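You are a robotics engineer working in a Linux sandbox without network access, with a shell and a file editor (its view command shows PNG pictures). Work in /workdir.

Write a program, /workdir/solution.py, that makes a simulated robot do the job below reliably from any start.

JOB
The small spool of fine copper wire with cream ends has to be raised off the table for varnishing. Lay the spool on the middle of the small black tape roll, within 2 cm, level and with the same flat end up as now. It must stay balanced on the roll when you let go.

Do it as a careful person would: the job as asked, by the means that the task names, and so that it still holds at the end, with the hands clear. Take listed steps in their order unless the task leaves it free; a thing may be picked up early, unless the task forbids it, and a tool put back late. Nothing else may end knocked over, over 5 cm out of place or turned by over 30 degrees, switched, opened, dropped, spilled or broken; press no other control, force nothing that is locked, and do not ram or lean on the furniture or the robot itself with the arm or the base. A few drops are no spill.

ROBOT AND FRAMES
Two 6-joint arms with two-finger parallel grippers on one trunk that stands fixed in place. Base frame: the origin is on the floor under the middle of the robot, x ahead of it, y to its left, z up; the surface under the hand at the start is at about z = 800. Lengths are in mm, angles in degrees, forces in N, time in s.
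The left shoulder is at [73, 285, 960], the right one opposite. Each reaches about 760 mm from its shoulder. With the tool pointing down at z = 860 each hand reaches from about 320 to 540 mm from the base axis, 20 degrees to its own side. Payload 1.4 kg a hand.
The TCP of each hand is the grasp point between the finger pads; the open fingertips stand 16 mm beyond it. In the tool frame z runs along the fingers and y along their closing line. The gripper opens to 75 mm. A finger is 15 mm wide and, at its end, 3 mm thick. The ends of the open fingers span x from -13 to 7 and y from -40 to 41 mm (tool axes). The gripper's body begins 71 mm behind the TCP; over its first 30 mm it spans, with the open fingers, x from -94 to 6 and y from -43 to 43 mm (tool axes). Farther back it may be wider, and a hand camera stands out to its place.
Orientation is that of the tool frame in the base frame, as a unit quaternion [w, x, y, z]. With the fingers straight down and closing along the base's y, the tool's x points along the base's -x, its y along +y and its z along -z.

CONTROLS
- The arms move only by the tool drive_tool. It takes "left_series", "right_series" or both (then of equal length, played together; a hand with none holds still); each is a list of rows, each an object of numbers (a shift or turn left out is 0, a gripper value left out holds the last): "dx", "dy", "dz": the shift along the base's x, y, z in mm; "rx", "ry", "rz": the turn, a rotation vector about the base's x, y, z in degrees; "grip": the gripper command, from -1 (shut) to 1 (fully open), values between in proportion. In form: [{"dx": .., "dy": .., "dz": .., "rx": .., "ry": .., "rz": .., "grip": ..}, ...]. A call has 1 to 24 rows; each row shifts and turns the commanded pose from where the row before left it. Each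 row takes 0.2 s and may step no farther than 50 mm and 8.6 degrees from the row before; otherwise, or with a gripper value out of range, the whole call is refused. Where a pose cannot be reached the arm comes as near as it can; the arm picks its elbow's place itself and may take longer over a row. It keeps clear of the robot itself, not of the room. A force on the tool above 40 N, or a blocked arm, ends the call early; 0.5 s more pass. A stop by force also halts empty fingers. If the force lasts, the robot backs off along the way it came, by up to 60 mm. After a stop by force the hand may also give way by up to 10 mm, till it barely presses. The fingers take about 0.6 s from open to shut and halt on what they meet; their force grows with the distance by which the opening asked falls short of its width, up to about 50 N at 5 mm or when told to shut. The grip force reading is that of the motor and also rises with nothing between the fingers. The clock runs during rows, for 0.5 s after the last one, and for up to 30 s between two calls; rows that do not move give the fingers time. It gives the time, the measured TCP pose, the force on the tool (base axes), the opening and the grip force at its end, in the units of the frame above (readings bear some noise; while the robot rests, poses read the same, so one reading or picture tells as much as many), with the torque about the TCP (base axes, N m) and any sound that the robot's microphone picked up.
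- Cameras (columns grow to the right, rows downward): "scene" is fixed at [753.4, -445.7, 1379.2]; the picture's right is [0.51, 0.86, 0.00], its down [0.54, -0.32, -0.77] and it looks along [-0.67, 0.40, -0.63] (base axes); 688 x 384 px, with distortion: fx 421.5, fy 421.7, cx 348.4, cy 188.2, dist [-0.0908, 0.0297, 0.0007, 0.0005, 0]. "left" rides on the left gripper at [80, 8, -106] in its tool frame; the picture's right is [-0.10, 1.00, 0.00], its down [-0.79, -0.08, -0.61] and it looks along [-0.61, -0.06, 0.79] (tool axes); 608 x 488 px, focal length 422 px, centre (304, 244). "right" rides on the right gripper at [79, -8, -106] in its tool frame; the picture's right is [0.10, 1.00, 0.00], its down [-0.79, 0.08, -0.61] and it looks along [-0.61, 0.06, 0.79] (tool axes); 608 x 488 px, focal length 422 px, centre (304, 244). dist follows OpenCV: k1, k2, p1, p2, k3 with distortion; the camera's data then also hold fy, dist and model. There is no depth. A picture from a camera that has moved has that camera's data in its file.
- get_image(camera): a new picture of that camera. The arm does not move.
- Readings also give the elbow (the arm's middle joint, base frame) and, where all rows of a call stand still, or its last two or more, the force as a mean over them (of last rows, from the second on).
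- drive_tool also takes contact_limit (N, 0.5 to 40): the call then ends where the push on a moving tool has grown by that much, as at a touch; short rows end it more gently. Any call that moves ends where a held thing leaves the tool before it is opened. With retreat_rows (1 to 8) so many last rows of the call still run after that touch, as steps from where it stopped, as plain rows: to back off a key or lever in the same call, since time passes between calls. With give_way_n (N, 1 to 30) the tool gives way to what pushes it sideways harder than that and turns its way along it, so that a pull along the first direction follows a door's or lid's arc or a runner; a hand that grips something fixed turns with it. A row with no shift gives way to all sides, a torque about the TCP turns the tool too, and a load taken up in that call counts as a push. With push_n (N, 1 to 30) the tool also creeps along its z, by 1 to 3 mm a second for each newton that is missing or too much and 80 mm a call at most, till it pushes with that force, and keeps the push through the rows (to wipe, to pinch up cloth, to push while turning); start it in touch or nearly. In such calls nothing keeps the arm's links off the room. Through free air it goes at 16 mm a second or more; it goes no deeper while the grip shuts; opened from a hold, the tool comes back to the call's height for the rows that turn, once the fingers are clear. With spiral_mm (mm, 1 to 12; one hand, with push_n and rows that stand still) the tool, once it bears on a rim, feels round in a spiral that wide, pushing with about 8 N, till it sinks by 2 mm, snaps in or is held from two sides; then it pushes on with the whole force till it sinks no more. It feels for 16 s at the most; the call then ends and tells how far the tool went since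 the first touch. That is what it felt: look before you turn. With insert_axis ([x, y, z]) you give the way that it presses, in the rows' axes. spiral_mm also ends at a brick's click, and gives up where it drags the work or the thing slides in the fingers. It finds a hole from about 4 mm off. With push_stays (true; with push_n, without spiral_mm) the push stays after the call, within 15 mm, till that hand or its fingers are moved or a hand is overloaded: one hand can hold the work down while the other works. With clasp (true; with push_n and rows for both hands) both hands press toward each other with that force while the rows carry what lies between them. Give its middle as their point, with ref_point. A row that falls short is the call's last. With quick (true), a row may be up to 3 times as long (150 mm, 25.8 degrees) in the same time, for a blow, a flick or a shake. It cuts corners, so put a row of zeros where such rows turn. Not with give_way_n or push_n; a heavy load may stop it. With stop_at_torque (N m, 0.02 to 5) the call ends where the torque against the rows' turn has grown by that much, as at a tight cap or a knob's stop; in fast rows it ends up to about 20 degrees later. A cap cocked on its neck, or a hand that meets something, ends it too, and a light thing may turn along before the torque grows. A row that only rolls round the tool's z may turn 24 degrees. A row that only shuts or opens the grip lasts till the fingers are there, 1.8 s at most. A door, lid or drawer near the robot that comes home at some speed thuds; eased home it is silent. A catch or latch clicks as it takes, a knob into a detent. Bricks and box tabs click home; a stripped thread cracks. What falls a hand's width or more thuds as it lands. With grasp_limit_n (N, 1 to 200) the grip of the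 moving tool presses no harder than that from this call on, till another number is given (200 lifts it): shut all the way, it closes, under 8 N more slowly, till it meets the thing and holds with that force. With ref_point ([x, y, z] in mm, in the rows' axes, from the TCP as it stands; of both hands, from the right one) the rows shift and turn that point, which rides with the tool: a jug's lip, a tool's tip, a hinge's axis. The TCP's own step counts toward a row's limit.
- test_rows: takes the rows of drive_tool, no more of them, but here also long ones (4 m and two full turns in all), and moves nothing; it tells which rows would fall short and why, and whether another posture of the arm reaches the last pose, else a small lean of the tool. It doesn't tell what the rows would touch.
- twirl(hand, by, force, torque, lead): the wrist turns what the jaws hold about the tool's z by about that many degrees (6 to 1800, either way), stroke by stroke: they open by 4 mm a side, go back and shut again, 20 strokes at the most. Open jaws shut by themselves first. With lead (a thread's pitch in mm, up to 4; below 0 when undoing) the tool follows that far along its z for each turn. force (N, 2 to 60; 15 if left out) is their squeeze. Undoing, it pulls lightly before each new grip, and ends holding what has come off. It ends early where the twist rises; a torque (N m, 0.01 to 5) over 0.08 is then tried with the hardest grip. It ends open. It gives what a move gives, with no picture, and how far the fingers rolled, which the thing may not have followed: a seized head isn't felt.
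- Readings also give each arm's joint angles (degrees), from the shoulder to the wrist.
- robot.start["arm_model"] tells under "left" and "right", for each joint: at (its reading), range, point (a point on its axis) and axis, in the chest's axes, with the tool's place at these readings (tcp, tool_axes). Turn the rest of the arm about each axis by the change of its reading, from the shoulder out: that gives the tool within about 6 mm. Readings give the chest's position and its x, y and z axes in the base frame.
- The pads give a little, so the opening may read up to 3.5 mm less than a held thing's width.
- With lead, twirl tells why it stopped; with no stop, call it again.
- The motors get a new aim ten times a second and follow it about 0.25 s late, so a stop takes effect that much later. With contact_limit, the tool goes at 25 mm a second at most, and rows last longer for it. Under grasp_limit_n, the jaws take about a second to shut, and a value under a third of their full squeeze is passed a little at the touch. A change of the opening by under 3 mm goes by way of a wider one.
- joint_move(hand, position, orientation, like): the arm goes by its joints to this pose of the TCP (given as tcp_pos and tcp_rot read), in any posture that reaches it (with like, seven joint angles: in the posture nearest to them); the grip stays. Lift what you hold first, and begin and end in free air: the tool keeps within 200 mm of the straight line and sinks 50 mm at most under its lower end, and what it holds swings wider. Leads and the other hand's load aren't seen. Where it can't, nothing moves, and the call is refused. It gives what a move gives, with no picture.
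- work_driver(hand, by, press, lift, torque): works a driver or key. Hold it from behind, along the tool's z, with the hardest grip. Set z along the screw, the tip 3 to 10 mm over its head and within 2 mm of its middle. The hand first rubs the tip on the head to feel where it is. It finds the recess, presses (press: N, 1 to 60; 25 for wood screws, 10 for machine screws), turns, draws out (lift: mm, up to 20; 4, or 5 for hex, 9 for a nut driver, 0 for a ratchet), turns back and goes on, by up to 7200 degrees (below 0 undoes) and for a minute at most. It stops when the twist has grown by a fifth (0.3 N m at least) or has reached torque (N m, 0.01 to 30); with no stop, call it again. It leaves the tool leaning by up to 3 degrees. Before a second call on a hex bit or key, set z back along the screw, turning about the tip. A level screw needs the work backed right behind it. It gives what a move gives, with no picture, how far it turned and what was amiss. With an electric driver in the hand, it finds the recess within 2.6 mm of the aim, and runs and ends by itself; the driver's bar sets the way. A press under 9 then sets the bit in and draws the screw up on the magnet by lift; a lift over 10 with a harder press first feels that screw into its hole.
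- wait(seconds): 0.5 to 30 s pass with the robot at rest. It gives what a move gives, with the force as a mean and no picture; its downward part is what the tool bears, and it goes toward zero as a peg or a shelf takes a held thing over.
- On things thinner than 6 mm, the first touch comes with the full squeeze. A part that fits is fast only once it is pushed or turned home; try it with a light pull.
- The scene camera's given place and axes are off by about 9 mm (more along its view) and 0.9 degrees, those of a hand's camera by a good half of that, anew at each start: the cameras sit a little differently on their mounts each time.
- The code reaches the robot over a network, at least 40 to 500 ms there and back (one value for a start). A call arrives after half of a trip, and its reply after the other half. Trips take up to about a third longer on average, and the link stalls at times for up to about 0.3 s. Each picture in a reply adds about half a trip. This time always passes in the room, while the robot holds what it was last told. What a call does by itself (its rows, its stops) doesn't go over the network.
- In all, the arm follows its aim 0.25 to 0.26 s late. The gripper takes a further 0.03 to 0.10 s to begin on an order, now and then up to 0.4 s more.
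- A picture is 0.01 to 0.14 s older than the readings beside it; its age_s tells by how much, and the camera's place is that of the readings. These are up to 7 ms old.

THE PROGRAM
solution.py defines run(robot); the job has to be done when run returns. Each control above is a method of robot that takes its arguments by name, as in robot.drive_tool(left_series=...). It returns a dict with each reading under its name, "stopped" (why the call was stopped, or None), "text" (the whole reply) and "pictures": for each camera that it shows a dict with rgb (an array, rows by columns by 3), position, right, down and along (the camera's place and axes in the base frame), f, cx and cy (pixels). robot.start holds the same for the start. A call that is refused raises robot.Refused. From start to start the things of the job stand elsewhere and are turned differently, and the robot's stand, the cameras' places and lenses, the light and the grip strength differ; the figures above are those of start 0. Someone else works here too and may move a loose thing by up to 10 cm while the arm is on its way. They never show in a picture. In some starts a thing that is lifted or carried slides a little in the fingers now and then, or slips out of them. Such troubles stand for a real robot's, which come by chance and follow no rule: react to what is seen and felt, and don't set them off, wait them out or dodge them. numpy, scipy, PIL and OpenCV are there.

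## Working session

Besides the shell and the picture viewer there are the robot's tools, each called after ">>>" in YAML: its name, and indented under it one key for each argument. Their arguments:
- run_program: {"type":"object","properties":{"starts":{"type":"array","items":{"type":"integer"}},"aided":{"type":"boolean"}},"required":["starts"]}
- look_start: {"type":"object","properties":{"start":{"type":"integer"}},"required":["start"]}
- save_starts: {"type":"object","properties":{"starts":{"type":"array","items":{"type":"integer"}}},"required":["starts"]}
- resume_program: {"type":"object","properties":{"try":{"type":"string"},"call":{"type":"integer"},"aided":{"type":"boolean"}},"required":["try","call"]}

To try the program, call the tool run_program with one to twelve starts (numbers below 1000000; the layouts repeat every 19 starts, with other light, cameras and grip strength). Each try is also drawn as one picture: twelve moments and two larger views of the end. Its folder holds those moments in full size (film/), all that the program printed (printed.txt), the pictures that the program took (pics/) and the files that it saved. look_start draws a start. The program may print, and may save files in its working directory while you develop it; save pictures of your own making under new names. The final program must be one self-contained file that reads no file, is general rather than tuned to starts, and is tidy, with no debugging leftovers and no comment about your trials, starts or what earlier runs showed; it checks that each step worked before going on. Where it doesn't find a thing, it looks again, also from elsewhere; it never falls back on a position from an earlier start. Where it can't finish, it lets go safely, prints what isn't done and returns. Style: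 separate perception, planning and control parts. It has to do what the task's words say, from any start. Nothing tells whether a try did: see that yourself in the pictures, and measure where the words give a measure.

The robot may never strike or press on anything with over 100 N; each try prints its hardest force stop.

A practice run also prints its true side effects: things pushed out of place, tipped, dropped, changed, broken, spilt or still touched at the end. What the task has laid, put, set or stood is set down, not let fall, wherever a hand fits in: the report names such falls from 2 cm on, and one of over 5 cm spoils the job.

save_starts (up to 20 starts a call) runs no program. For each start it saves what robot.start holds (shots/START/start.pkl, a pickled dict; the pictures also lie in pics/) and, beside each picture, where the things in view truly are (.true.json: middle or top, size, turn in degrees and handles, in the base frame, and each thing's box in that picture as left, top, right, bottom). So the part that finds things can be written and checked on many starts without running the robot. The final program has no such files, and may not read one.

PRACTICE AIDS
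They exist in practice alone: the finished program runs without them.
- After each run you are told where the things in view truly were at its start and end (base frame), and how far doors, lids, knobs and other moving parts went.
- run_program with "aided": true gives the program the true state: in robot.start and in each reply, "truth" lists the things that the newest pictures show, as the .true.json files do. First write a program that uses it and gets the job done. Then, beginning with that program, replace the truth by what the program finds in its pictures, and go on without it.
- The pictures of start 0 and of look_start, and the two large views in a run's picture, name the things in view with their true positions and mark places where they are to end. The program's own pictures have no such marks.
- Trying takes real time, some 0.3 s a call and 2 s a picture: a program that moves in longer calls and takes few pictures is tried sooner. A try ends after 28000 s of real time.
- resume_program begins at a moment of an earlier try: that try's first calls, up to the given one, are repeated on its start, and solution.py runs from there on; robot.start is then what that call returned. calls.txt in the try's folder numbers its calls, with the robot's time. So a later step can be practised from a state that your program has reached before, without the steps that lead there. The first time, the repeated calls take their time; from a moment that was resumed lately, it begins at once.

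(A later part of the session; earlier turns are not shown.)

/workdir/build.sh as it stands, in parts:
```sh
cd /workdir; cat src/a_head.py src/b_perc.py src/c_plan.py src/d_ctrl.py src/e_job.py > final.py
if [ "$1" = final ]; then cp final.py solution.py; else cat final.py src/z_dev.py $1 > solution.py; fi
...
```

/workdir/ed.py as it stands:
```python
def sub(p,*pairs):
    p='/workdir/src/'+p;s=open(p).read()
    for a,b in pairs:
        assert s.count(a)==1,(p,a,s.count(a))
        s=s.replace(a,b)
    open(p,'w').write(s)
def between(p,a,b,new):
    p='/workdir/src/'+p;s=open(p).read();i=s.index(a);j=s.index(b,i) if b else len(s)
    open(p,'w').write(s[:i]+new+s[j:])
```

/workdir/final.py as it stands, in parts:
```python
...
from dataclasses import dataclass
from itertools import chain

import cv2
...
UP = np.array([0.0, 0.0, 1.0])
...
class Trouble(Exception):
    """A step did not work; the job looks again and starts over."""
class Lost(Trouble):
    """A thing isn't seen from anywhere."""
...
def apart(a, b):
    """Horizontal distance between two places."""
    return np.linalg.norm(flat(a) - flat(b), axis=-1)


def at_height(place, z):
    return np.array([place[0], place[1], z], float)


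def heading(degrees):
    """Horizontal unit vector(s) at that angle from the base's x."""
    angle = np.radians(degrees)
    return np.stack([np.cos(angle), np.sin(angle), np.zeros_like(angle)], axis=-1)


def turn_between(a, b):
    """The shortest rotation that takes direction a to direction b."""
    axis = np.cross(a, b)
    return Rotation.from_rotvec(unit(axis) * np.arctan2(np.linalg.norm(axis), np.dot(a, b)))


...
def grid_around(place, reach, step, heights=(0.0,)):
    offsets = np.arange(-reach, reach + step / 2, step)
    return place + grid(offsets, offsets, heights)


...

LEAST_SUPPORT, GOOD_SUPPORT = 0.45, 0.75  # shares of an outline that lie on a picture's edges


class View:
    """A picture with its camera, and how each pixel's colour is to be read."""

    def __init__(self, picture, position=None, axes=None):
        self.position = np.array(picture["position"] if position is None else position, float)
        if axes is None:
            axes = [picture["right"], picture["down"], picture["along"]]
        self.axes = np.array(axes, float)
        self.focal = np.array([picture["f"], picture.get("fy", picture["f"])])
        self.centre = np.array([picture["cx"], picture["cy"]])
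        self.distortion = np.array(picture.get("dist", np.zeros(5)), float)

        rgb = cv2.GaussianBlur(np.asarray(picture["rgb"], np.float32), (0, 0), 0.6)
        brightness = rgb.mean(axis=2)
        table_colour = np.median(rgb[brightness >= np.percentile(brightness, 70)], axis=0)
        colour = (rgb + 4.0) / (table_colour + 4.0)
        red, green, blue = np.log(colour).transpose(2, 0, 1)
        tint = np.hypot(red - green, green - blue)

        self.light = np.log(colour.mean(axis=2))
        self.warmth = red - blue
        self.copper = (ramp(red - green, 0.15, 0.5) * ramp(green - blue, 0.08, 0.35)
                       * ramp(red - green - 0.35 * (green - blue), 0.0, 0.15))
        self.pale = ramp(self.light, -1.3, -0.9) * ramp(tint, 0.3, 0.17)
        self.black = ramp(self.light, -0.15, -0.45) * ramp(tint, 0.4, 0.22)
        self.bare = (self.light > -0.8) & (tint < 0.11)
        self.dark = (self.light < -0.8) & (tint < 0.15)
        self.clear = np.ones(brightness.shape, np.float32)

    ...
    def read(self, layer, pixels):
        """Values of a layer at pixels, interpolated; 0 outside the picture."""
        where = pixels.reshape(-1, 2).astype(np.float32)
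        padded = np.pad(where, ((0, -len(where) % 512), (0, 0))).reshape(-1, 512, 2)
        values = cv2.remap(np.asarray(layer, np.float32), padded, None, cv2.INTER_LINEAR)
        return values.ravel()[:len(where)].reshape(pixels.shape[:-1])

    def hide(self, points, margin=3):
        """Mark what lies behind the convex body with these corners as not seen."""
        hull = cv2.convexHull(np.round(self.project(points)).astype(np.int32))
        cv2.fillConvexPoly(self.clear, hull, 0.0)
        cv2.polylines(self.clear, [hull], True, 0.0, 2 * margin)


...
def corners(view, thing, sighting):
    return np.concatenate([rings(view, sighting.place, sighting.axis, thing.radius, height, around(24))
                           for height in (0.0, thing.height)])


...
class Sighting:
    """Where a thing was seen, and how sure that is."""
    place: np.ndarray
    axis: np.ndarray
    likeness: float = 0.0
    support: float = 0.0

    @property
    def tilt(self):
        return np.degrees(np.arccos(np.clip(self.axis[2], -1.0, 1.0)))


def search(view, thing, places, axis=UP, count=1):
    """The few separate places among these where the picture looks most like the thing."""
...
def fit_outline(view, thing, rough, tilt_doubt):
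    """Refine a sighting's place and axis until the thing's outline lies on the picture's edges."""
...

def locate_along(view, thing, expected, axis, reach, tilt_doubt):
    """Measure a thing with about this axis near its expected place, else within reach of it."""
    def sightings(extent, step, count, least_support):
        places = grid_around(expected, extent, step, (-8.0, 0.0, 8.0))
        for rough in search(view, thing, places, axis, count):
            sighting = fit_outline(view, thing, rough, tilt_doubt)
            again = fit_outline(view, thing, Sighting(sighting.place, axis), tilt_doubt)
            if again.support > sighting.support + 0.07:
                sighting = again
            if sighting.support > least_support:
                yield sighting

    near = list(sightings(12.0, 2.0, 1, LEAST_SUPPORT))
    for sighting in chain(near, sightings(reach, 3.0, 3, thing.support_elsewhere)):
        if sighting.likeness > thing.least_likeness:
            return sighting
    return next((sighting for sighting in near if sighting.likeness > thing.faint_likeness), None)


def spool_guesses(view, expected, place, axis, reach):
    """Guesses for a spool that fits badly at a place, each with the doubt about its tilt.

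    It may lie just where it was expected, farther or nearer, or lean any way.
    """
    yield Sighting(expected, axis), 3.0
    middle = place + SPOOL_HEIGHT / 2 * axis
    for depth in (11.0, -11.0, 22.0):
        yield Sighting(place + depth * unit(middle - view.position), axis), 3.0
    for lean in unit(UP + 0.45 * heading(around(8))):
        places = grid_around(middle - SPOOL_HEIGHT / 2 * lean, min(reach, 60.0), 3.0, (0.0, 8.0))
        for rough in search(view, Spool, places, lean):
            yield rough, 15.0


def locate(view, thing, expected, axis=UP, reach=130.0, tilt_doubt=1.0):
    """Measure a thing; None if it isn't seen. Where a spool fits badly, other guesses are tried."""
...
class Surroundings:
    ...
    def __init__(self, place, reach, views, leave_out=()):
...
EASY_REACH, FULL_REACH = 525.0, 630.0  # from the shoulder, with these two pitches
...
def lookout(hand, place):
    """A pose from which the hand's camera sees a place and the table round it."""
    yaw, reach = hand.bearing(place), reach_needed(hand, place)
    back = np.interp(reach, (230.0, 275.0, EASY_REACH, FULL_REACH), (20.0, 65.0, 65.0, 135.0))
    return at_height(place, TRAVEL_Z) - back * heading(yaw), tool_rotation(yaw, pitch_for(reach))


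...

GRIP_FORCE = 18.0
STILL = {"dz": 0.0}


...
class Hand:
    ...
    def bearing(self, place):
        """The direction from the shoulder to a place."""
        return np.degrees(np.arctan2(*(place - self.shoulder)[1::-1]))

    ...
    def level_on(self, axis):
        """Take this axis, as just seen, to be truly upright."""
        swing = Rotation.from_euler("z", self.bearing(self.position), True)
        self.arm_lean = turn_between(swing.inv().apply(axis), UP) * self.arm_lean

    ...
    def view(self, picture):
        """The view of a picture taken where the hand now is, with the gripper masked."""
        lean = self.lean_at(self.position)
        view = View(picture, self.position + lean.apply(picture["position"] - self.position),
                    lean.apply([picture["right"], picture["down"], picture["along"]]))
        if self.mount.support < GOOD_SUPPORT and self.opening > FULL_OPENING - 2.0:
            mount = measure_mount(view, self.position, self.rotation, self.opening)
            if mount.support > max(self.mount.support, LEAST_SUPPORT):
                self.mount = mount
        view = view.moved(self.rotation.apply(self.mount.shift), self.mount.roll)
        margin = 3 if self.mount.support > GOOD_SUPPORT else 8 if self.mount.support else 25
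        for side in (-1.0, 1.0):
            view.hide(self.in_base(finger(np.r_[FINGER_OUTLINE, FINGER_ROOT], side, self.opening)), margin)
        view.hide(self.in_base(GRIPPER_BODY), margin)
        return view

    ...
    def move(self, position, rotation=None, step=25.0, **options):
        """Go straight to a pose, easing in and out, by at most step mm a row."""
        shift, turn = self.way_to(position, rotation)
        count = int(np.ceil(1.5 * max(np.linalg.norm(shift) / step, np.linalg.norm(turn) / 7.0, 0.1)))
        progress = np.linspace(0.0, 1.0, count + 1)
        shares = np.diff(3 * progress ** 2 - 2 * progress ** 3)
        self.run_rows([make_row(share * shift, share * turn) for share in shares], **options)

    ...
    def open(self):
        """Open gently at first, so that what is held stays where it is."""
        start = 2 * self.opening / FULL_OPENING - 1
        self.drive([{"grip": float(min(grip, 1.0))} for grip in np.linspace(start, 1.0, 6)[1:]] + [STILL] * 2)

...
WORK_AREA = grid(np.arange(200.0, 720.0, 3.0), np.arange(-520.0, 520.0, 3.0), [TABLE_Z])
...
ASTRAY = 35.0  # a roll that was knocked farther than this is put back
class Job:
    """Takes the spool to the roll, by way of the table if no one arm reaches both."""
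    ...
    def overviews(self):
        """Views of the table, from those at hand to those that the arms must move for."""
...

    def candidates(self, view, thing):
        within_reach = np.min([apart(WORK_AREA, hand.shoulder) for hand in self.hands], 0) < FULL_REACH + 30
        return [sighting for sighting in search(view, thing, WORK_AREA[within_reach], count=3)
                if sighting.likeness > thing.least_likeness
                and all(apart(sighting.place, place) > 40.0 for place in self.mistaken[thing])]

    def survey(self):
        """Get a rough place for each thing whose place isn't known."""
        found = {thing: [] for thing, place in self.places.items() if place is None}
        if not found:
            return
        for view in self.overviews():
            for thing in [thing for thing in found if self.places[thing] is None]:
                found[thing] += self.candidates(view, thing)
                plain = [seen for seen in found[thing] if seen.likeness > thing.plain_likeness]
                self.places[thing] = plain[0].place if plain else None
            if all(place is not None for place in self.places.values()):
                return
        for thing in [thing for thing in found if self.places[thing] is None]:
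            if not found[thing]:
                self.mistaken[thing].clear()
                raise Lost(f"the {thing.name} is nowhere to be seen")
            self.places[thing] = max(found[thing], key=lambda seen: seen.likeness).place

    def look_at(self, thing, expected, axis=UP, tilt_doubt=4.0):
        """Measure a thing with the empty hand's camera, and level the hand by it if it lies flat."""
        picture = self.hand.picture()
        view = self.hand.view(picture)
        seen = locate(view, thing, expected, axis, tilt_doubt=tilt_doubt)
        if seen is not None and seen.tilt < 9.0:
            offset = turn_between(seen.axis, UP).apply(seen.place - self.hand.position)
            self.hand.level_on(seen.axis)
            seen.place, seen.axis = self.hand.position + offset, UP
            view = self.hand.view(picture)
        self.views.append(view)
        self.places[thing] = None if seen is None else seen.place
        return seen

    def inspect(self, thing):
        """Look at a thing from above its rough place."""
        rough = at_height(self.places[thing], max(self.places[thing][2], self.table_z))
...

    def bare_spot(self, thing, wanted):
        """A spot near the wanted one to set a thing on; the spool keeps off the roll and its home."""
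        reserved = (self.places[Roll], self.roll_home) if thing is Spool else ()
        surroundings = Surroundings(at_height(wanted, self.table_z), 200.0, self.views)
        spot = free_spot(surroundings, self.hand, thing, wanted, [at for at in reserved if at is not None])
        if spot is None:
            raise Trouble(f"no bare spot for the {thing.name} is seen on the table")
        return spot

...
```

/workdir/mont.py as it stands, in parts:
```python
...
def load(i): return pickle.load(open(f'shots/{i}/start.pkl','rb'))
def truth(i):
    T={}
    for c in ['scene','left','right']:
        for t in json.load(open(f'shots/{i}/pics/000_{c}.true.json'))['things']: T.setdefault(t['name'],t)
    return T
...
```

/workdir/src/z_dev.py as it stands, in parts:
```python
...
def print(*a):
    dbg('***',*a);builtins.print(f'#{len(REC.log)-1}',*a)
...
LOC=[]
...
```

>>> save_starts:
  starts: [103,1000,1001,1002,1003,1004,1005,1006,1007,1008,1009,1010,1011,1012,1013,1014,1015,1016,1017,1018]

```text
shots/103: start.pkl, pics/000_scene.true.json, pics/000_right.true.json, pics/000_left.true.json
shots/1000: start.pkl, pics/000_scene.true.json, pics/000_right.true.json, pics/000_left.true.json
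shots/1001: start.pkl, pics/000_scene.true.json, pics/000_right.true.json, pics/000_left.true.json
shots/1002: start.pkl, pics/000_scene.true.json, pics/000_right.true.json, pics/000_left.true.json
shots/1003: start.pkl, pics/000_scene.true.json, pics/000_right.true.json, pics/000_left.true.json
shots/1004: start.pkl, pics/000_scene.true.json, pics/000_right.true.json, pics/000_left.true.json
shots/1005: start.pkl, pics/000_scene.true.json, pics/000_right.true.json, pics/000_left.true.json
shots/1006: start.pkl, pics/000_scene.true.json, pics/000_right.true.json, pics/000_left.true.json
shots/1007: start.pkl, pics/000_scene.true.json, pics/000_right.true.json, pics/000_left.true.json
shots/1008: start.pkl, pics/000_scene.true.json, pics/000_right.true.json, pics/000_left.true.json
shots/1009: start.pkl, pics/000_scene.true.json, pics/000_right.true.json, pics/000_left.true.json
shots/1010: start.pkl, pics/000_scene.true.json, pics/000_right.true.json, pics/000_left.true.json
shots/1011: start.pkl, pics/000_scene.true.json, pics/000_right.true.json, pics/000_left.true.json
shots/1012: start.pkl, pics/000_scene.true.json, pics/000_right.true.json, pics/000_left.true.json
shots/1013: start.pkl, pics/000_scene.true.json, pics/000_right.true.json, pics/000_left.true.json
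shots/1014: start.pkl, pics/000_scene.true.json, pics/000_right.true.json, pics/000_left.true.json
shots/1015: start.pkl, pics/000_scene.true.json, pics/000_right.true.json, pics/000_left.true.json
shots/1016: start.pkl, pics/000_scene.true.json, pics/000_right.true.json, pics/000_left.true.json
shots/1017: start.pkl, pics/000_scene.true.json, pics/000_right.true.json, pics/000_left.true.json
shots/1018: start.pkl, pics/000_scene.true.json, pics/000_right.true.json, pics/000_left.true.json
```

```bash
cd /workdir && cat mont.py | head -30; cat show.py; cat reg.py; nproc; ls runs | tr '\n' ' '
```

```text
import pickle,json,numpy as np,cv2
def load(i): return pickle.load(open(f'shots/{i}/start.pkl','rb'))
def truth(i):
    T={}
    for c in ['scene','left','right']:
        for t in json.load(open(f'shots/{i}/pics/000_{c}.true.json'))['things']: T.setdefault(t['name'],t)
    return T
if __name__=='__main__':
  for i in range(19):
    s=load(i);T=truth(i)
    a=T.get('copper crossover coil');b=T.get('small black tape roll')
    print(i,a['centre'],a['size'],b['centre'],b['size'],a['foot_top_z'],s['left_tcp_pos'],s['right_tcp_pos'],s['pictures']['scene']['position'],len(T))
    print('    ',[(n,t.get('centre')) for n,t in T.items() if t is not a and t is not b])
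  for k in range(0,19,4):
    rows=[]
    for i in range(k,min(k+4,19)):
        p=load(i)['pictures']
        r=np.hstack([cv2.resize(p[c]['rgb'],(int(p[c]['rgb'].shape[1]*384/p[c]['rgb'].shape[0]),384)) for c in ['scene','left','right']])
        cv2.putText(r,str(i),(5,25),0,1,(255,0,0),2)
        rows.append(r)
    w=min(r.shape[1] for r in rows)
    cv2.imwrite(f'/tmp/m{k}.png',np.vstack([r[:,:w] for r in rows])[...,::-1])
import sys,pickle,numpy as np,cv2
exec(open('/workdir/final.py').read())
def getview(L,rec):
    k,name,pos,axes,clear=rec[:5]
    pic=list(L[k][2]['pictures'].values())[0];v=View(pic,pos,axes)
    v.clear=np.unpackbits(clear)[:v.clear.size].reshape(v.clear.shape).astype(np.float32);return v,pic
TH={'spool':Spool,'tape roll':Roll}
if __name__=='__main__':
    d=sys.argv[1];ks=list(map(int,sys.argv[2].split(',')));crop=len(sys.argv)>3
    L,LOC=pickle.load(open(f'runs/{d}/log.pkl','rb'));ims=[]
    for k in ks:
        z=2 if crop else 1
        im=cv2.resize(list(L[k][2]['pictures'].values())[0]['rgb'],None,fx=z,fy=z,interpolation=cv2.INTER_CUBIC)
        for rec in LOC:
            if rec[0]!=k or rec[-1] is None: continue
            v,pic=getview(L,rec);p,a=rec[-1][:2];P=outline(v,TH[rec[1]].edges(v,p,a),p,a)
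            for u in P[v.read(v.clear,P)>.5][::2]: cv2.circle(im,tuple(np.round((u+.5)*z-.5).astype(int).tolist()),1,(0,255,0) if rec[1]=='spool' else (255,0,0),-1)
        im=im[20:680,340:880].copy() if crop else cv2.resize(im,(456,366),interpolation=cv2.INTER_AREA)
        cv2.putText(im,str(k),(5,20),0,.7,(255,0,0),2);ims.append(im)
    n=3
    while len(ims)%n and len(ims)>n: ims.append(ims[0]*0)
    cv2.imwrite('/tmp/a.png',np.vstack([np.hstack(ims[i:i+n]) for i in range(0,len(ims),n)])[...,::-1])
import sys,pickle,glob,numpy as np,time
from multiprocessing import Pool
np.set_printoptions(precision=1,suppress=True)
import types
def load(p,n):
    m=types.ModuleType(n);sys.modules[n]=m;exec(open(p).read(),m.__dict__);return m
A=load('/tmp/old_final.py','A');B=load('/workdir/final.py','B')
def one(d):
    out=[];n=0;T=[0,0]
    try: L,LOC=pickle.load(open(d+'/log.pkl','rb'))
    except Exception as e: return [],0,T
    seen=set()
    for r in LOC:
        if len(r)!=10 or (r[0],r[1]) in seen: continue
        seen.add((r[0],r[1]))
        k,name,pos,axes,clear=r[:5];pic=list(L[k][2]['pictures'].values())[0];res=[]
        for i,M in enumerate((A,B)):
            v=M.View(pic,pos,axes);v.clear=np.unpackbits(clear)[:v.clear.size].reshape(v.clear.shape).astype(np.float32)
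            t=time.process_time();res.append(M.locate(v,M.Spool if name=='spool' else M.Roll,*r[5:9]));T[i]+=time.process_time()-t
        a,b=res;n+=1
        f=lambda s: s and f'{s.place} {np.degrees(s.axis[:2])} l{s.likeness:.2f} s{s.support:.2f}'
        if (a is None)!=(b is None) or (a and np.linalg.norm(a.place-b.place)>2): out.append(f'{d[5:]} {k} {name} exp{r[5]} | {f(a)} -> {f(b)}')
        elif b and b.support<.5: out.append(f'  low {d[5:]} {k} {name} exp{r[5]} {f(b)}')
    return out,n,T
if __name__=='__main__':
    ds=[d for d in sorted(glob.glob('runs/*')) if int(d[5:8])>=int(sys.argv[1])]
    N=0;T=np.zeros(2)
    with Pool(8) as p:
        for o,n,t in p.map(one,ds):
            N+=n;T+=t
            for l in o: print(l)
    print(N,T)
2
002_start0 006_start0 006_start10 007_start0 008_start1 008_start2 008_start3 009_start11 009_start12 009_start17 009_start2 009_start7 010_start10 010_start4 010_start5 010_start6 010_start8 010_start9 011_start13 011_start4 011_start8 012_start14 012_start15 012_start18 013_start14 013_start15 013_start16 013_start18 014_start19 014_start20 014_start24 014_start25 014_start29 014_start32 015_start21 015_start23 015_start26 015_start27 015_start28 015_start46 015_start55 015_start64 015_start65 015_start68 016_start22 016_start30 016_start31 016_start33 016_start34 016_start35 016_start36 016_start37 016_start65 016_start84 017_start38 017_start39 017_start40 017_start41 017_start42 017_start43 017_start44 017_start45 017_start54 017_start73 018_start100 018_start101 018_start102 018_start103 018_start104 018_start105 018_start106 018_start107 018_start108 018_start109 018_start110 018_start111 019_start103 
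```

>>> save_starts:
  starts: [1019,1020,1021,1022,1023,1024,1025,1026,1027,1028,1029,1030,1031,1032,1033,1034,1035,1036,1037,1038]

```text
shots/1019: start.pkl, pics/000_scene.true.json, pics/000_right.true.json, pics/000_left.true.json
shots/1020: start.pkl, pics/000_scene.true.json, pics/000_right.true.json, pics/000_left.true.json
shots/1021: start.pkl, pics/000_scene.true.json, pics/000_right.true.json, pics/000_left.true.json
shots/1022: start.pkl, pics/000_scene.true.json, pics/000_right.true.json, pics/000_left.true.json
shots/1023: start.pkl, pics/000_scene.true.json, pics/000_right.true.json, pics/000_left.true.json
shots/1024: start.pkl, pics/000_scene.true.json, pics/000_right.true.json, pics/000_left.true.json
shots/1025: start.pkl, pics/000_scene.true.json, pics/000_right.true.json, pics/000_left.true.json
shots/1026: start.pkl, pics/000_scene.true.json, pics/000_right.true.json, pics/000_left.true.json
shots/1027: start.pkl, pics/000_scene.true.json, pics/000_right.true.json, pics/000_left.true.json
shots/1028: start.pkl, pics/000_scene.true.json, pics/000_right.true.json, pics/000_left.true.json
shots/1029: start.pkl, pics/000_scene.true.json, pics/000_right.true.json, pics/000_left.true.json
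shots/1030: start.pkl, pics/000_scene.true.json, pics/000_right.true.json, pics/000_left.true.json
shots/1031: start.pkl, pics/000_scene.true.json, pics/000_right.true.json, pics/000_left.true.json
shots/1032: start.pkl, pics/000_scene.true.json, pics/000_right.true.json, pics/000_left.true.json
shots/1033: start.pkl, pics/000_scene.true.json, pics/000_right.true.json, pics/000_left.true.json
shots/1034: start.pkl, pics/000_scene.true.json, pics/000_right.true.json, pics/000_left.true.json
shots/1035: start.pkl, pics/000_scene.true.json, pics/000_right.true.json, pics/000_left.true.json
shots/1036: start.pkl, pics/000_scene.true.json, pics/000_right.true.json, pics/000_left.true.json
shots/1037: start.pkl, pics/000_scene.true.json, pics/000_right.true.json, pics/000_left.true.json
shots/1038: start.pkl, pics/000_scene.true.json, pics/000_right.true.json, pics/000_left.true.json
```

>>> save_starts:
  starts: [1039,1040,1041,1042,1043,1044,1045,1046,1047,1048,1049,1050,1051,1052,1053,1054,1055,1056,1057,1058]

```text
shots/1039: start.pkl, pics/000_scene.true.json, pics/000_right.true.json, pics/000_left.true.json
shots/1040: start.pkl, pics/000_scene.true.json, pics/000_right.true.json, pics/000_left.true.json
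shots/1041: start.pkl, pics/000_scene.true.json, pics/000_right.true.json, pics/000_left.true.json
shots/1042: start.pkl, pics/000_scene.true.json, pics/000_right.true.json, pics/000_left.true.json
shots/1043: start.pkl, pics/000_scene.true.json, pics/000_right.true.json, pics/000_left.true.json
shots/1044: start.pkl, pics/000_scene.true.json, pics/000_right.true.json, pics/000_left.true.json
shots/1045: start.pkl, pics/000_scene.true.json, pics/000_right.true.json, pics/000_left.true.json
shots/1046: start.pkl, pics/000_scene.true.json, pics/000_right.true.json, pics/000_left.true.json
shots/1047: start.pkl, pics/000_scene.true.json, pics/000_right.true.json, pics/000_left.true.json
shots/1048: start.pkl, pics/000_scene.true.json, pics/000_right.true.json, pics/000_left.true.json
shots/1049: start.pkl, pics/000_scene.true.json, pics/000_right.true.json, pics/000_left.true.json
shots/1050: start.pkl, pics/000_scene.true.json, pics/000_right.true.json, pics/000_left.true.json
shots/1051: start.pkl, pics/000_scene.true.json, pics/000_right.true.json, pics/000_left.true.json
shots/1052: start.pkl, pics/000_scene.true.json, pics/000_right.true.json, pics/000_left.true.json
shots/1053: start.pkl, pics/000_scene.true.json, pics/000_right.true.json, pics/000_left.true.json
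shots/1054: start.pkl, pics/000_scene.true.json, pics/000_right.true.json, pics/000_left.true.json
shots/1055: start.pkl, pics/000_scene.true.json, pics/000_right.true.json, pics/000_left.true.json
shots/1056: start.pkl, pics/000_scene.true.json, pics/000_right.true.json, pics/000_left.true.json
shots/1057: start.pkl, pics/000_scene.true.json, pics/000_right.true.json, pics/000_left.true.json
shots/1058: start.pkl, pics/000_scene.true.json, pics/000_right.true.json, pics/000_left.true.json
```

```bash
cd /workdir && cp -r src src_v3 && cp final.py /tmp/old_final.py && cat > sv.py <<'E'
# candidates of all three start views, with outline fits
import sys,os,time,pickle
from mont import *
exec(open('final.py').read())
class R: pass
def one(i):
    s=load(i);T=truth(i);r=R();r.start=s;job=Job(r);out=[]
    views=[('scene',View(s['pictures']['scene']))]+[(h.name,h.view(s['pictures'][h.name])) for h in job.hands]
    for vn,v in views:
        for th,n in((Spool,'copper crossover coil'),(Roll,'small black tape roll')):
            c=np.array(T[n]['centre'])
            for f in job.candidates(v,th):
                g=fit_outline(v,th,f,2.)
                d=np.linalg.norm(f.place-v.position);steep=np.degrees(np.arcsin((v.position[2]-f.place[2])/d))
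                out.append(dict(i=i,view=vn,thing=th.name,place=f.place,err=apart(f.place,c),like=f.likeness,like2=g.likeness,sup=g.support,dist=d,steep=steep,tilt=g.tilt,dz=g.place[2]-800))
    return out
if __name__=='__main__':
    from multiprocessing import Pool
    ids=sorted(int(x) for x in os.listdir('shots'))
    with Pool(2) as p: res=sum(p.map(one,ids),[])
    pickle.dump(res,open('/tmp/sv.pkl','wb'));print(len(ids),len(res))
E
time OMP_NUM_THREADS=1 OPENBLAS_NUM_THREADS=1 timeout 560 python3 sv.py
```

```text
real	9m20.038s
user	0m0.859s
sys	0m0.204s
```

```bash
cd /workdir && pkill -f sv.py; (OMP_NUM_THREADS=1 OPENBLAS_NUM_THREADS=1 nohup python3 sv.py > /tmp/sv.log 2>&1 &) ; cat > st.py <<'E'
# sightings made with the empty hand (tilt_doubt 4: inspect; 2: straddle)
import pickle,glob,numpy as np
np.set_printoptions(precision=1,suppress=True)
rows=[]
for d in sorted(glob.glob('runs/*')):
    if int(d[5:8])<13: continue
    try: L,LOC=pickle.load(open(d+'/log.pkl','rb'))
    except Exception: continue
    for r in LOC:
        if len(r)!=10: continue
        rows.append((d[5:],r[0],r[1],r[8],r[9]))
for name in('tape roll','spool'):
  for td in(4.,2.,1.):
    R=[r for r in rows if r[2]==name and r[3]==td and not r[0].startswith('019')]
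    ok=[r for r in R if r[4]]
    if not ok: continue
    l=np.array([r[4][2] for r in ok]);s=np.array([r[4][3] for r in ok])
    print(name,td,len(R),'none',len(R)-len(ok),'like pct',np.round(np.percentile(l,[0,2,10,50]),2).tolist(),'sup',np.round(np.percentile(s,[0,2,10,50]),2).tolist())
    if td==4:
        for r in sorted(ok,key=lambda r:r[4][2]*r[4][3])[:8]: print('    ',r[0],r[1],r[4][0],round(r[4][2],2),round(r[4][3],2))
print([(r[1],round(r[4][2],2),round(r[4][3],2),r[3]) for r in rows if r[0].startswith('019') and r[2]=='tape roll' and r[4]][:40])
E
python3 st.py
```

```text
tape roll 4.0 87 none 0 like pct [0.7, 0.73, 0.75, 1.0] sup [0.82, 0.83, 0.84, 0.99]
     016_start84 3 [314.   77.3 793.8] 0.7 0.86
     015_start65 219 [316.8  69.4 792.4] 0.73 0.85
     015_start65 47 [316.7  69.1 792.8] 0.75 0.83
     015_start46 13 [319.4  77.7 795.5] 0.75 0.83
     015_start46 3 [315.6  77.  794.6] 0.75 0.83
     015_start65 165 [316.4  69.5 792.9] 0.74 0.84
     015_start27 3 [315.7  76.7 793.8] 0.75 0.84
     015_start65 79 [316.8  69.2 792.8] 0.75 0.84
tape roll 2.0 5 none 0 like pct [1.0, 1.0, 1.0, 1.0] sup [1.0, 1.0, 1.0, 1.0]
tape roll 1.0 115 none 3 like pct [0.34, 0.47, 0.5, 0.98] sup [0.47, 0.6, 0.66, 0.95]
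spool 4.0 102 none 0 like pct [0.78, 0.82, 0.86, 0.9] sup [0.88, 0.89, 0.9, 0.92]
     017_start73 54 [487.7 -22.7 824.1] 0.78 0.92
     016_start37 5 [446.3 147.2 803.2] 0.82 0.89
     014_start32 4 [429.4 114.8 806. ] 0.82 0.92
     015_start28 5 [426.7 117.3 797.4] 0.86 0.89
     016_start31 46 [411.8  -0.4 796.6] 0.83 0.92
     015_start55 17 [388.7 147.7 800.3] 0.85 0.9
     015_start28 45 [430.4 138.8 797.5] 0.87 0.88
     014_start19 5 [331.3 -33.4 796.4] 0.83 0.93
spool 2.0 271 none 2 like pct [0.38, 0.72, 0.76, 0.86] sup [0.54, 0.79, 0.83, 0.88]
[(3, 0.32, 0.48, 4.0), (14, 0.32, 0.5, 4.0), (49, 0.62, 0.53, 1.0), (51, 0.62, 0.55, 1.0), (59, 0.55, 0.59, 1.0), (66, 0.57, 0.5, 1.0), (74, 0.57, 0.58, 1.0), (81, 0.55, 0.53, 1.0), (83, 0.52, 0.56, 1.0), (85, 0.57, 0.5, 1.0), (101, 0.54, 0.52, 1.0), (108, 0.29, 0.55, 1.0), (116, 0.58, 0.6, 1.0), (123, 0.52, 0.55, 1.0), (125, 0.62, 0.62, 1.0), (127, 0.58, 0.57, 1.0), (129, 0.52, 0.52, 1.0), (373, 0.73, 0.85, 4.0), (397, 0.71, 0.84, 4.0), (421, 0.75, 0.83, 4.0), (445, 0.74, 0.84, 4.0), (469, 0.74, 0.84, 4.0), (493, 0.73, 0.84, 4.0), (517, 0.73, 0.83, 4.0), (537, 0.74, 0.83, 4.0), (557, 0.75, 0.84, 4.0), (577, 0.75, 0.84, 4.0), (597, 0.74, 0.84, 4.0), (617, 0.75, 0.84, 4.0), (637, 0.74, 0.84, 4.0), (657, 0.73, 0.84, 4.0)]
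```

```bash
cd /workdir && cat src/x_lean.py src/x_moved.py; sleep 540; cat /tmp/sv.log
```

```text
_lay=Job.lay_on_roll
BAD=[]
def lay(self):
    if BAD: return _lay(self)
    BAD.append(1)
    rng=np.random.default_rng(int(abs(self.robot.start['left_tcp_pos'][0])*10))
    a,r=rng.uniform(-180,180),rng.uniform(19,30)
    self.roll_home=self.places[Roll];rot=self.carry(self.places[Roll],True);self.line_up(rot)
    self.hand.move(self.hand.position+r*heading(a))
    self.hand.open();print('TEST drop',round(a),round(r),REC.tr())
    raise Trouble('test')
Job.lay_on_roll=lay
_lay=Job.lay_on_roll
BAD=[]
def lay(self):
    if not BAD:
        BAD.append(1)
        rng=np.random.default_rng(int(abs(self.robot.start['left_tcp_pos'][0])*10))
        R=self.places[Roll];S=Surroundings(at_height(R,self.table_z),200.,self.views,[R])
        for _ in range(200):
            a,r=rng.uniform(-180,180),rng.uniform(40,100);p=R+r*heading(a)
            if S.clearance(p,S.taken|S.unseen)>35 and in_easy_reach(self.hand,p[None],540)[0] and apart(p,self.held_place)>55: break
        self.places[Roll]=p;print('TEST fake roll place',round(a-self.hand.bearing(R)),round(r))
    return _lay(self)
Job.lay_on_roll=lay
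```

```bash
cd /workdir && for i in $(seq 56); do [ -s /tmp/sv.log ] && break; sleep 10; done; cat /tmp/sv.log; ps aux | grep sv.py | head
```

```text
139 879
agent     6300  0.0  0.0   4320  2652 ?        S    23:21   0:00 grep sv.py
```

```bash
cd /workdir && cat > sv2.py <<'E'
import pickle,numpy as np,collections
R=pickle.load(open('/tmp/sv.pkl','rb'))
for th in('spool','tape roll'):
  for view in(['scene'],['left','right']):
    X=[r for r in R if r['thing']==th and r['view'] in view]
    T=[r for r in X if r['err']<55];F=[r for r in X if r['err']>=55]
    p=lambda A,k,q:np.round(np.percentile([r[k] for r in A],q),2).tolist() if A else None
    print(th,view,'true',len(T),'like',p(T,'like',[0,5,25,50]),'like2',p(T,'like2',[0,5,25,50]),'sup',p(T,'sup',[0,5,25,50]),'steep',p(T,'steep',[0,5,50]))
    print('    false',len(F),'like',p(F,'like',[50,95,100]),'like2',p(F,'like2',[50,95,100]),'sup',p(F,'sup',[50,95,100]),'steep',p(F,'steep',[50,95,100]))
    for r in sorted(F,key=lambda r:-r['like'])[:8]: print('       F',r['i'],r['view'],r['place'][:2],f"l{r['like']:.2f} l2 {r['like2']:.2f} s{r['sup']:.2f} d{r['dist']:.0f} st{r['steep']:.0f}")
    for r in sorted(T,key=lambda r:r['like2']*r['sup'])[:6]: print('       T',r['i'],r['view'],r['place'][:2],f"l{r['like']:.2f} l2 {r['like2']:.2f} s{r['sup']:.2f} d{r['dist']:.0f} st{r['steep']:.0f}")
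E
python3 sv2.py
```

```text
spool ['scene'] true 139 like [0.4, 0.56, 0.77, 0.81] like2 [0.4, 0.56, 0.77, 0.82] sup [0.54, 0.87, 0.92, 0.93] steep [34.66, 39.54, 52.65]
    false 0 like None like2 None sup None steep None
       T 46 scene [457.  57.] l0.56 l2 0.57 s0.54 d1051 st58
       T 68 scene [505. 169.] l0.42 l2 0.43 s0.77 d1028 st50
       T 1 scene [427. 295.] l0.40 l2 0.40 s0.85 d774 st70
       T 2 scene [434. 137.] l0.46 l2 0.47 s0.85 d1109 st64
       T 1015 scene [456.  30.] l0.51 l2 0.52 s0.83 d1110 st59
       T 1006 scene [422. 168.] l0.52 l2 0.53 s0.87 d737 st68
spool ['left', 'right'] true 181 like [0.36, 0.42, 0.81, 0.89] like2 [0.1, 0.29, 0.78, 0.88] sup [0.14, 0.78, 0.9, 0.92] steep [35.17, 38.66, 49.8]
    false 1 like [0.63, 0.63, 0.63] like2 [0.39, 0.39, 0.39] sup [0.86, 0.86, 0.86] steep [34.57, 34.57, 34.57]
       F 1018 left [421. 173.] l0.63 l2 0.39 s0.86 d571 st35
       T 76 right [352. -31.] l0.44 l2 0.19 s0.16 d410 st46
       T 1026 right [354. -33.] l0.37 l2 0.31 s0.14 d386 st48
       T 8 right [479.  37.] l0.37 l2 0.22 s0.21 d420 st42
       T 1025 right [445. 190.] l0.36 l2 0.25 s0.21 d458 st40
       T 62 right [421. 244.] l0.38 l2 0.28 s0.20 d483 st39
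       T 1005 right [465. 176.] l0.37 l2 0.33 s0.24 d471 st38
tape roll ['scene'] true 139 like [0.48, 0.75, 0.98, 1.0] like2 [0.47, 0.6, 0.97, 1.0] sup [0.53, 0.85, 1.0, 1.0] steep [29.81, 39.02, 52.24]
    false 17 like [0.52, 0.73, 0.82] like2 [0.42, 0.61, 0.72] sup [0.57, 0.8, 0.82] steep [50.08, 70.27, 71.67]
       F 39 scene [638. 428.] l0.82 l2 0.59 s0.82 d1056 st72
       F 1023 scene [683. 489.] l0.71 l2 0.72 s0.58 d864 st54
       F 1023 scene [658. 362.] l0.63 l2 0.30 s0.60 d796 st61
       F 1004 scene [573. 509.] l0.55 l2 0.48 s0.44 d790 st44
       F 26 scene [680. 423.] l0.53 l2 0.36 s0.57 d921 st70
       F 1055 scene [679. 332.] l0.52 l2 0.38 s0.57 d739 st42
       F 58 scene [649. 500.] l0.52 l2 0.33 s0.51 d792 st39
       F 3 scene [711. 346.] l0.52 l2 0.29 s0.40 d768 st47
       T 1034 scene [325.  76.] l0.48 l2 0.47 s0.53 d743 st45
       T 65 scene [320.  74.] l0.50 l2 0.50 s0.54 d760 st47
       T 103 scene [322.  73.] l0.57 l2 0.50 s0.56 d751 st48
       T 1053 scene [317.  56.] l0.60 l2 0.59 s0.62 d783 st59
       T 8 scene [291.  86.] l0.61 l2 0.58 s0.65 d1135 st47
       T 46 scene [333.  74.] l0.61 l2 0.60 s0.69 d1121 st53
tape roll ['left', 'right'] true 203 like [0.5, 0.67, 1.0, 1.0] like2 [0.18, 0.65, 0.99, 1.0] sup [0.19, 0.69, 0.99, 1.0] steep [33.48, 38.22, 51.09]
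    false 199 like [0.54, 0.71, 0.99] like2 [0.46, 0.66, 0.96] sup [0.36, 0.72, 0.95] steep [53.81, 75.93, 82.24]
       F 45 right [689. 169.] l0.99 l2 0.96 s0.80 d589 st29
       F 7 right [702. 170.] l0.87 l2 0.81 s0.95 d610 st28
       F 23 left [685. 446.] l0.83 l2 0.78 s0.69 d553 st32
       F 20 right [655. 138.] l0.82 l2 0.74 s0.61 d548 st31
       F 103 left [689. 217.] l0.80 l2 0.75 s0.74 d558 st31
       F 1 right [657. 135.] l0.78 l2 0.59 s0.62 d551 st31
       F 54 left [658. 522.] l0.78 l2 0.65 s0.64 d570 st30
       F 63 left [635.  83.] l0.78 l2 0.75 s0.61 d505 st36
       T 1015 left [284.  35.] l0.55 l2 0.35 s0.19 d371 st58
       T 3 right [ 428. -131.] l0.50 l2 0.18 s0.58 d347 st53
       T 8 left [284.  41.] l0.63 l2 0.55 s0.27 d332 st58
       T 27 left [281.  50.] l0.68 l2 0.67 s0.42 d377 st55
       T 50 right [506. -94.] l0.55 l2 0.53 s0.61 d438 st42
       T 1057 right [509. -94.] l0.58 l2 0.55 s0.63 d436 st41
```

```bash
cd /workdir && cat > sv3.py <<'E'
import pickle,numpy as np,collections
R=pickle.load(open('/tmp/sv.pkl','rb'))
for r in R: r['q']=r['like2']*r['sup']
X=[r for r in R if r['thing']=='tape roll']
H=[r for r in X if r['view']!='scene']
print('true dist',np.percentile([r['dist'] for r in H if r['err']<55],[50,75,90,95,100]))
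print('false hand near');
for r in sorted([r for r in H if r['err']>=55],key=lambda r:-r['q'])[:22]: print('  F',r['i'],r['view'],r['place'][:2],f"err{r['err']:.0f} l{r['like']:.2f} l2 {r['like2']:.2f} s{r['sup']:.2f} q{r['q']:.2f} d{r['dist']:.0f} st{r['steep']:.0f}")
print('false scene',sorted([round(r['q'],2) for r in X if r['view']=='scene' and r['err']>=55])[::-1][:8])
print('starts with weak scene:')
for i in sorted({r['i'] for r in X}):
    S=[r for r in X if r['i']==i]
    best=max([r for r in S if r['view']=='scene'],key=lambda r:r['q'])
    if best['q']<.7: print(i,' | '.join(f"{r['view'][0]}{'T' if r['err']<55 else 'F'} q{r['q']:.2f} d{r['dist']:.0f}" for r in sorted(S,key=lambda r:-r['q'])[:6]))
X=[r for r in R if r['thing']=='spool']
print('spool scene q',np.round(np.percentile([r['q'] for r in X if r['view']=='scene'],[0,1,2,5,25]),2))
E
python3 sv3.py
```

```text
true dist [386.68244613 430.42287524 457.31273234 491.53499264 534.40822214]
false hand near
  F 7 right [702. 170.] err210 l0.87 l2 0.81 s0.95 q0.77 d610 st28
  F 45 right [689. 169.] err198 l0.99 l2 0.96 s0.80 q0.77 d589 st29
  F 103 left [689. 217.] err400 l0.80 l2 0.75 s0.74 q0.56 d558 st31
  F 23 left [685. 446.] err811 l0.83 l2 0.78 s0.69 q0.54 d553 st32
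  F 10 left [645. 138.] err303 l0.75 l2 0.62 s0.76 q0.47 d541 st34
  F 63 left [635.  83.] err395 l0.78 l2 0.75 s0.61 q0.46 d505 st36
  F 20 right [655. 138.] err335 l0.82 l2 0.74 s0.61 q0.45 d548 st31
  F 1043 left [677. 506.] err678 l0.70 l2 0.68 s0.66 q0.45 d527 st33
  F 15 left [719. 226.] err238 l0.71 l2 0.70 s0.64 q0.45 d616 st33
  F 43 left [643. 172.] err284 l0.73 l2 0.64 s0.68 q0.44 d545 st33
  F 42 left [685. 449.] err814 l0.67 l2 0.63 s0.69 q0.43 d553 st32
  F 14 right [ 418. -229.] err248 l0.58 l2 0.55 s0.79 q0.43 d408 st46
  F 43 right [ 406. -127.] err145 l0.51 l2 0.50 s0.84 q0.42 d385 st50
  F 54 left [658. 522.] err562 l0.78 l2 0.65 s0.64 q0.42 d570 st30
  F 1045 right [ 706. -361.] err294 l0.63 l2 0.61 s0.66 q0.40 d587 st29
  F 45 left [681. 445.] err293 l0.53 l2 0.53 s0.75 q0.40 d586 st29
  F 2 left [710. 227.] err401 l0.70 l2 0.66 s0.60 q0.40 d516 st34
  F 1013 right [621. 218.] err423 l0.64 l2 0.56 s0.67 q0.38 d615 st27
  F 1048 left [674. 211.] err417 l0.62 l2 0.59 s0.63 q0.37 d527 st33
  F 4 left [633. 482.] err820 l0.63 l2 0.61 s0.61 q0.37 d509 st35
  F 1 right [657. 135.] err337 l0.78 l2 0.59 s0.62 q0.37 d551 st31
  F 1030 left [638. 440.] err784 l0.57 l2 0.54 s0.67 q0.36 d512 st35
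false scene [0.48, 0.42, 0.4, 0.32, 0.29, 0.28, 0.25, 0.23]
starts with weak scene:
8 rT q0.63 d353 | lT q0.56 d315 | sT q0.38 d1135 | lT q0.15 d332
27 sT q0.65 d792 | rT q0.61 d361 | lT q0.58 d374 | lT q0.28 d377 | lF q0.10 d330
30 rT q1.00 d530 | sT q0.60 d953 | lF q0.16 d445
46 rT q0.61 d357 | lT q0.56 d339 | sT q0.41 d1121 | lF q0.11 d367
59 lT q1.00 d430 | rT q1.00 d369 | sT q0.48 d1159 | lF q0.29 d554 | lF q0.14 d343
65 rT q0.61 d342 | lT q0.59 d348 | sT q0.27 d760 | rF q0.25 d368
69 lT q1.00 d506 | sT q0.63 d1244 | rT q0.46 d428 | lF q0.22 d548 | lF q0.13 d353
103 rT q0.63 d350 | lF q0.56 d558 | lT q0.55 d320 | sT q0.28 d751 | lF q0.07 d333
1030 rT q0.92 d302 | sT q0.59 d1103 | lF q0.36 d512 | lF q0.21 d513 | lF q0.20 d538
1034 rT q0.61 d358 | lT q0.57 d369 | lF q0.31 d569 | sT q0.25 d743 | lF q0.21 d597
1053 rT q0.61 d355 | lT q0.61 d345 | sT q0.37 d783 | lF q0.08 d364
1057 sT q0.68 d702 | rT q0.35 d436 | lF q0.27 d605
spool scene q [0.3  0.33 0.38 0.49 0.71]
```

```bash
cd /workdir && cat ed.py && grep -n "plain_likeness\|support_elsewhere\|380" src/*.py
```

```text
def sub(p,*pairs):
    p='/workdir/src/'+p;s=open(p).read()
    for a,b in pairs:
        assert s.count(a)==1,(p,a,s.count(a))
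        s=s.replace(a,b)
    open(p,'w').write(s)
def between(p,a,b,new):
    p='/workdir/src/'+p;s=open(p).read();i=s.index(a);j=s.index(b,i) if b else len(s)
    open(p,'w').write(s[:i]+new+s[j:])
src/b_perc.py:108:    faint_likeness, least_likeness, plain_likeness = 0.3, 0.35, 0.4
src/b_perc.py:109:    support_elsewhere = LEAST_SUPPORT
src/b_perc.py:157:    faint_likeness, least_likeness, plain_likeness = 0.2, 0.45, 0.75
src/b_perc.py:158:    support_elsewhere = 0.6
src/b_perc.py:288:    for sighting in chain(near, sightings(reach, 3.0, 3, thing.support_elsewhere)):
src/b_perc.py:381:            in_view = (view.read(view.clear, pixels) > 0.5) & (apart(self.cells, view.position) < 380.0)
src/c_plan.py:52:        between = np.array([np.clip(min(spool[0], roll[0]), 380.0, 440.0), 0.0, TABLE_Z])
src/e_job.py:70:                plain = [seen for seen in found[thing] if seen.likeness > thing.plain_likeness]
```

```bash
cd /workdir && python3 - <<'E'
from ed import *
sub('a_head.py',("from itertools import chain\n",""))
sub('b_perc.py',
("""    faint_likeness, least_likeness, plain_likeness = 0.3, 0.35, 0.4
    support_elsewhere = LEAST_SUPPORT
""","""    faint_likeness, least_likeness, plain_certainty = 0.3, 0.35, 0.25
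"""),
("""    faint_likeness, least_likeness, plain_likeness = 0.2, 0.45, 0.75
    support_elsewhere = 0.6
""","""    faint_likeness, least_likeness, plain_certainty = 0.2, 0.45, 0.5
"""),
("""    @property
    def tilt(self):""","""    @property
    def certainty(self):
        return self.likeness * self.support

    @property
    def tilt(self):"""),
("< 380.0)","< HAND_RANGE)"),
("""lie on a picture's edges
""","""lie on a picture's edges
HAND_RANGE = 380.0  # farther off, a hand's camera sees the table too flat to be trusted
"""),
)
between('b_perc.py','def locate_along','def spool_guesses','''def locate_along(view, thing, expected, axis, reach, tilt_doubt):
    """Measure a thing with about this axis at its expected place, or plainly within reach of it."""
    def sightings(extent, step, count):
        places = grid_around(expected, extent, step, (-8.0, 0.0, 8.0))
        for rough in search(view, thing, places, axis, count):
            sighting = fit_outline(view, thing, rough, tilt_doubt)
            again = fit_outline(view, thing, Sighting(sighting.place, axis), tilt_doubt)
            if again.support > sighting.support + 0.07:
                sighting = again
            if sighting.support > LEAST_SUPPORT and sighting.likeness > thing.faint_likeness:
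                yield sighting

    near = next(sightings(12.0, 2.0, 1), None)
    if near is not None and near.likeness > thing.least_likeness:
        return near
    return next((seen for seen in sightings(reach, 3.0, 3) if seen.certainty > thing.plain_certainty), near)


''')
between('e_job.py','    def candidates','    def bare_spot','''    def candidates(self, view, thing):
        """What may be the thing in a view, within reach and not yet ruled out."""
        usable = np.min([apart(WORK_AREA, hand.shoulder) for hand in self.hands], 0) < FULL_REACH + 30.0
        usable &= apart(WORK_AREA, view.position) < view.range
        return [fit_outline(view, thing, rough, 2.0) for rough in search(view, thing, WORK_AREA[usable], count=3)
                if rough.likeness > thing.least_likeness
                and all(apart(rough.place, place) > 40.0 for place in self.mistaken[thing])]

    def survey(self):
        """Get a rough place for each thing whose place isn't known."""
        found = {thing: [] for thing, place in self.places.items() if place is None}
        if not found:
            return
        for view in self.overviews():
            for thing in list(found):
                found[thing] += self.candidates(view, thing)
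                found[thing].sort(key=lambda seen: -seen.certainty)
                if found[thing] and found[thing][0].certainty > thing.plain_certainty:
                    self.places[thing] = found.pop(thing)[0].place
            if not found:
                return
        for thing, sightings in found.items():
            if not sightings:
                self.mistaken[thing].clear()
                raise Lost(f"the {thing.name} is nowhere to be seen")
            self.places[thing] = sightings[0].place

    def look_at(self, thing, expected, axis=UP, tilt_doubt=4.0):
        """Measure a thing with the empty hand's camera; if it plainly lies flat, level the hand by it."""
        picture = self.hand.picture()
        view = self.hand.view(picture)
        if thing is Roll and apart(self.places[Spool], expected) < 90.0:
            spool = locate(view, Spool, self.places[Spool], reach=40.0, tilt_doubt=tilt_doubt)
            if spool is not None:
                view.hide(corners(view, Spool, spool))
        seen = locate(view, thing, expected, axis, tilt_doubt=tilt_doubt)
        if seen is not None and seen.certainty > thing.plain_certainty and (thing is Roll or seen.tilt < 9.0):
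            offset = turn_between(seen.axis, UP).apply(seen.place - self.hand.position)
            self.hand.level_on(seen.axis)
            seen.place, seen.axis = self.hand.position + offset, UP
            view = self.hand.view(picture)
        self.views.append(view)
        self.places[thing] = None if seen is None else seen.place
        return seen

    def inspect(self, thing):
        """Look at a thing from above its rough place. It must be seen plainly, or in its known home."""
        rough = at_height(self.places[thing], max(self.places[thing][2], self.table_z))
        position, rotation = lookout(self.hand, rough)
        home = self.roll_home if thing is Roll else None
        for aside in (0.0, 50.0, -50.0):
            self.hand.move(position + aside * heading(self.hand.bearing(rough) + 90.0), rotation, step=35.0)
            seen = self.look_at(thing, rough)
            if seen is not None and (seen.certainty > thing.plain_certainty
                                     or home is not None and apart(seen.place, home) < ASTRAY):
                self.mistaken[thing].clear()
                return seen
        self.places[thing] = None
        self.mistaken[thing].append(rough)
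        raise Trouble(f"the {thing.name} isn't where it seemed to be")

''')
sub('b_perc.py',
("""    def __init__(self, picture, position=None, axes=None):
""","""    def __init__(self, picture, position=None, axes=None, table_range=np.inf):
        self.range = table_range
"""),
("< HAND_RANGE)","< view.range)"),
("""HAND_RANGE = 380.0  # farther off, a hand's camera sees the table too flat to be trusted
""",""))
sub('d_ctrl.py',
("""lean.apply([picture["right"], picture["down"], picture["along"]]))""","""lean.apply([picture["right"], picture["down"], picture["along"]]), HAND_RANGE)"""),
("""GRIP_FORCE = 18.0
""","""GRIP_FORCE = 18.0
HAND_RANGE = 380.0  # farther off, a hand's camera sees the table too flat to be trusted
"""))
E
sh build.sh; grep -n "chain" final.py; time OMP_NUM_THREADS=1 OPENBLAS_NUM_THREADS=1 timeout 570 python3 reg.py 16
```

```text
  low 017_start44 38 tape roll exp[241.7  41.8 805.9] [238.   27.7 827. ] [0.  0.2] l0.76 s0.47
  low 019_start103 3 tape roll exp[689. 217. 800.] [664.5 218.7 829.1] [-7.7  3.6] l0.32 s0.48
  low 019_start103 14 tape roll exp[649.3 225.9 814. ] [638.7 229.  816.8] [1. 2.] l0.32 s0.50
  low 019_start103 66 tape roll exp[652.8 229.  813.8] [656.4 228.1 826.5] [ 0.1 -0.5] l0.57 s0.50
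487 [313.3 313.8]
real	8m10.992s
user	11m26.009s
sys	0m5.096s
```

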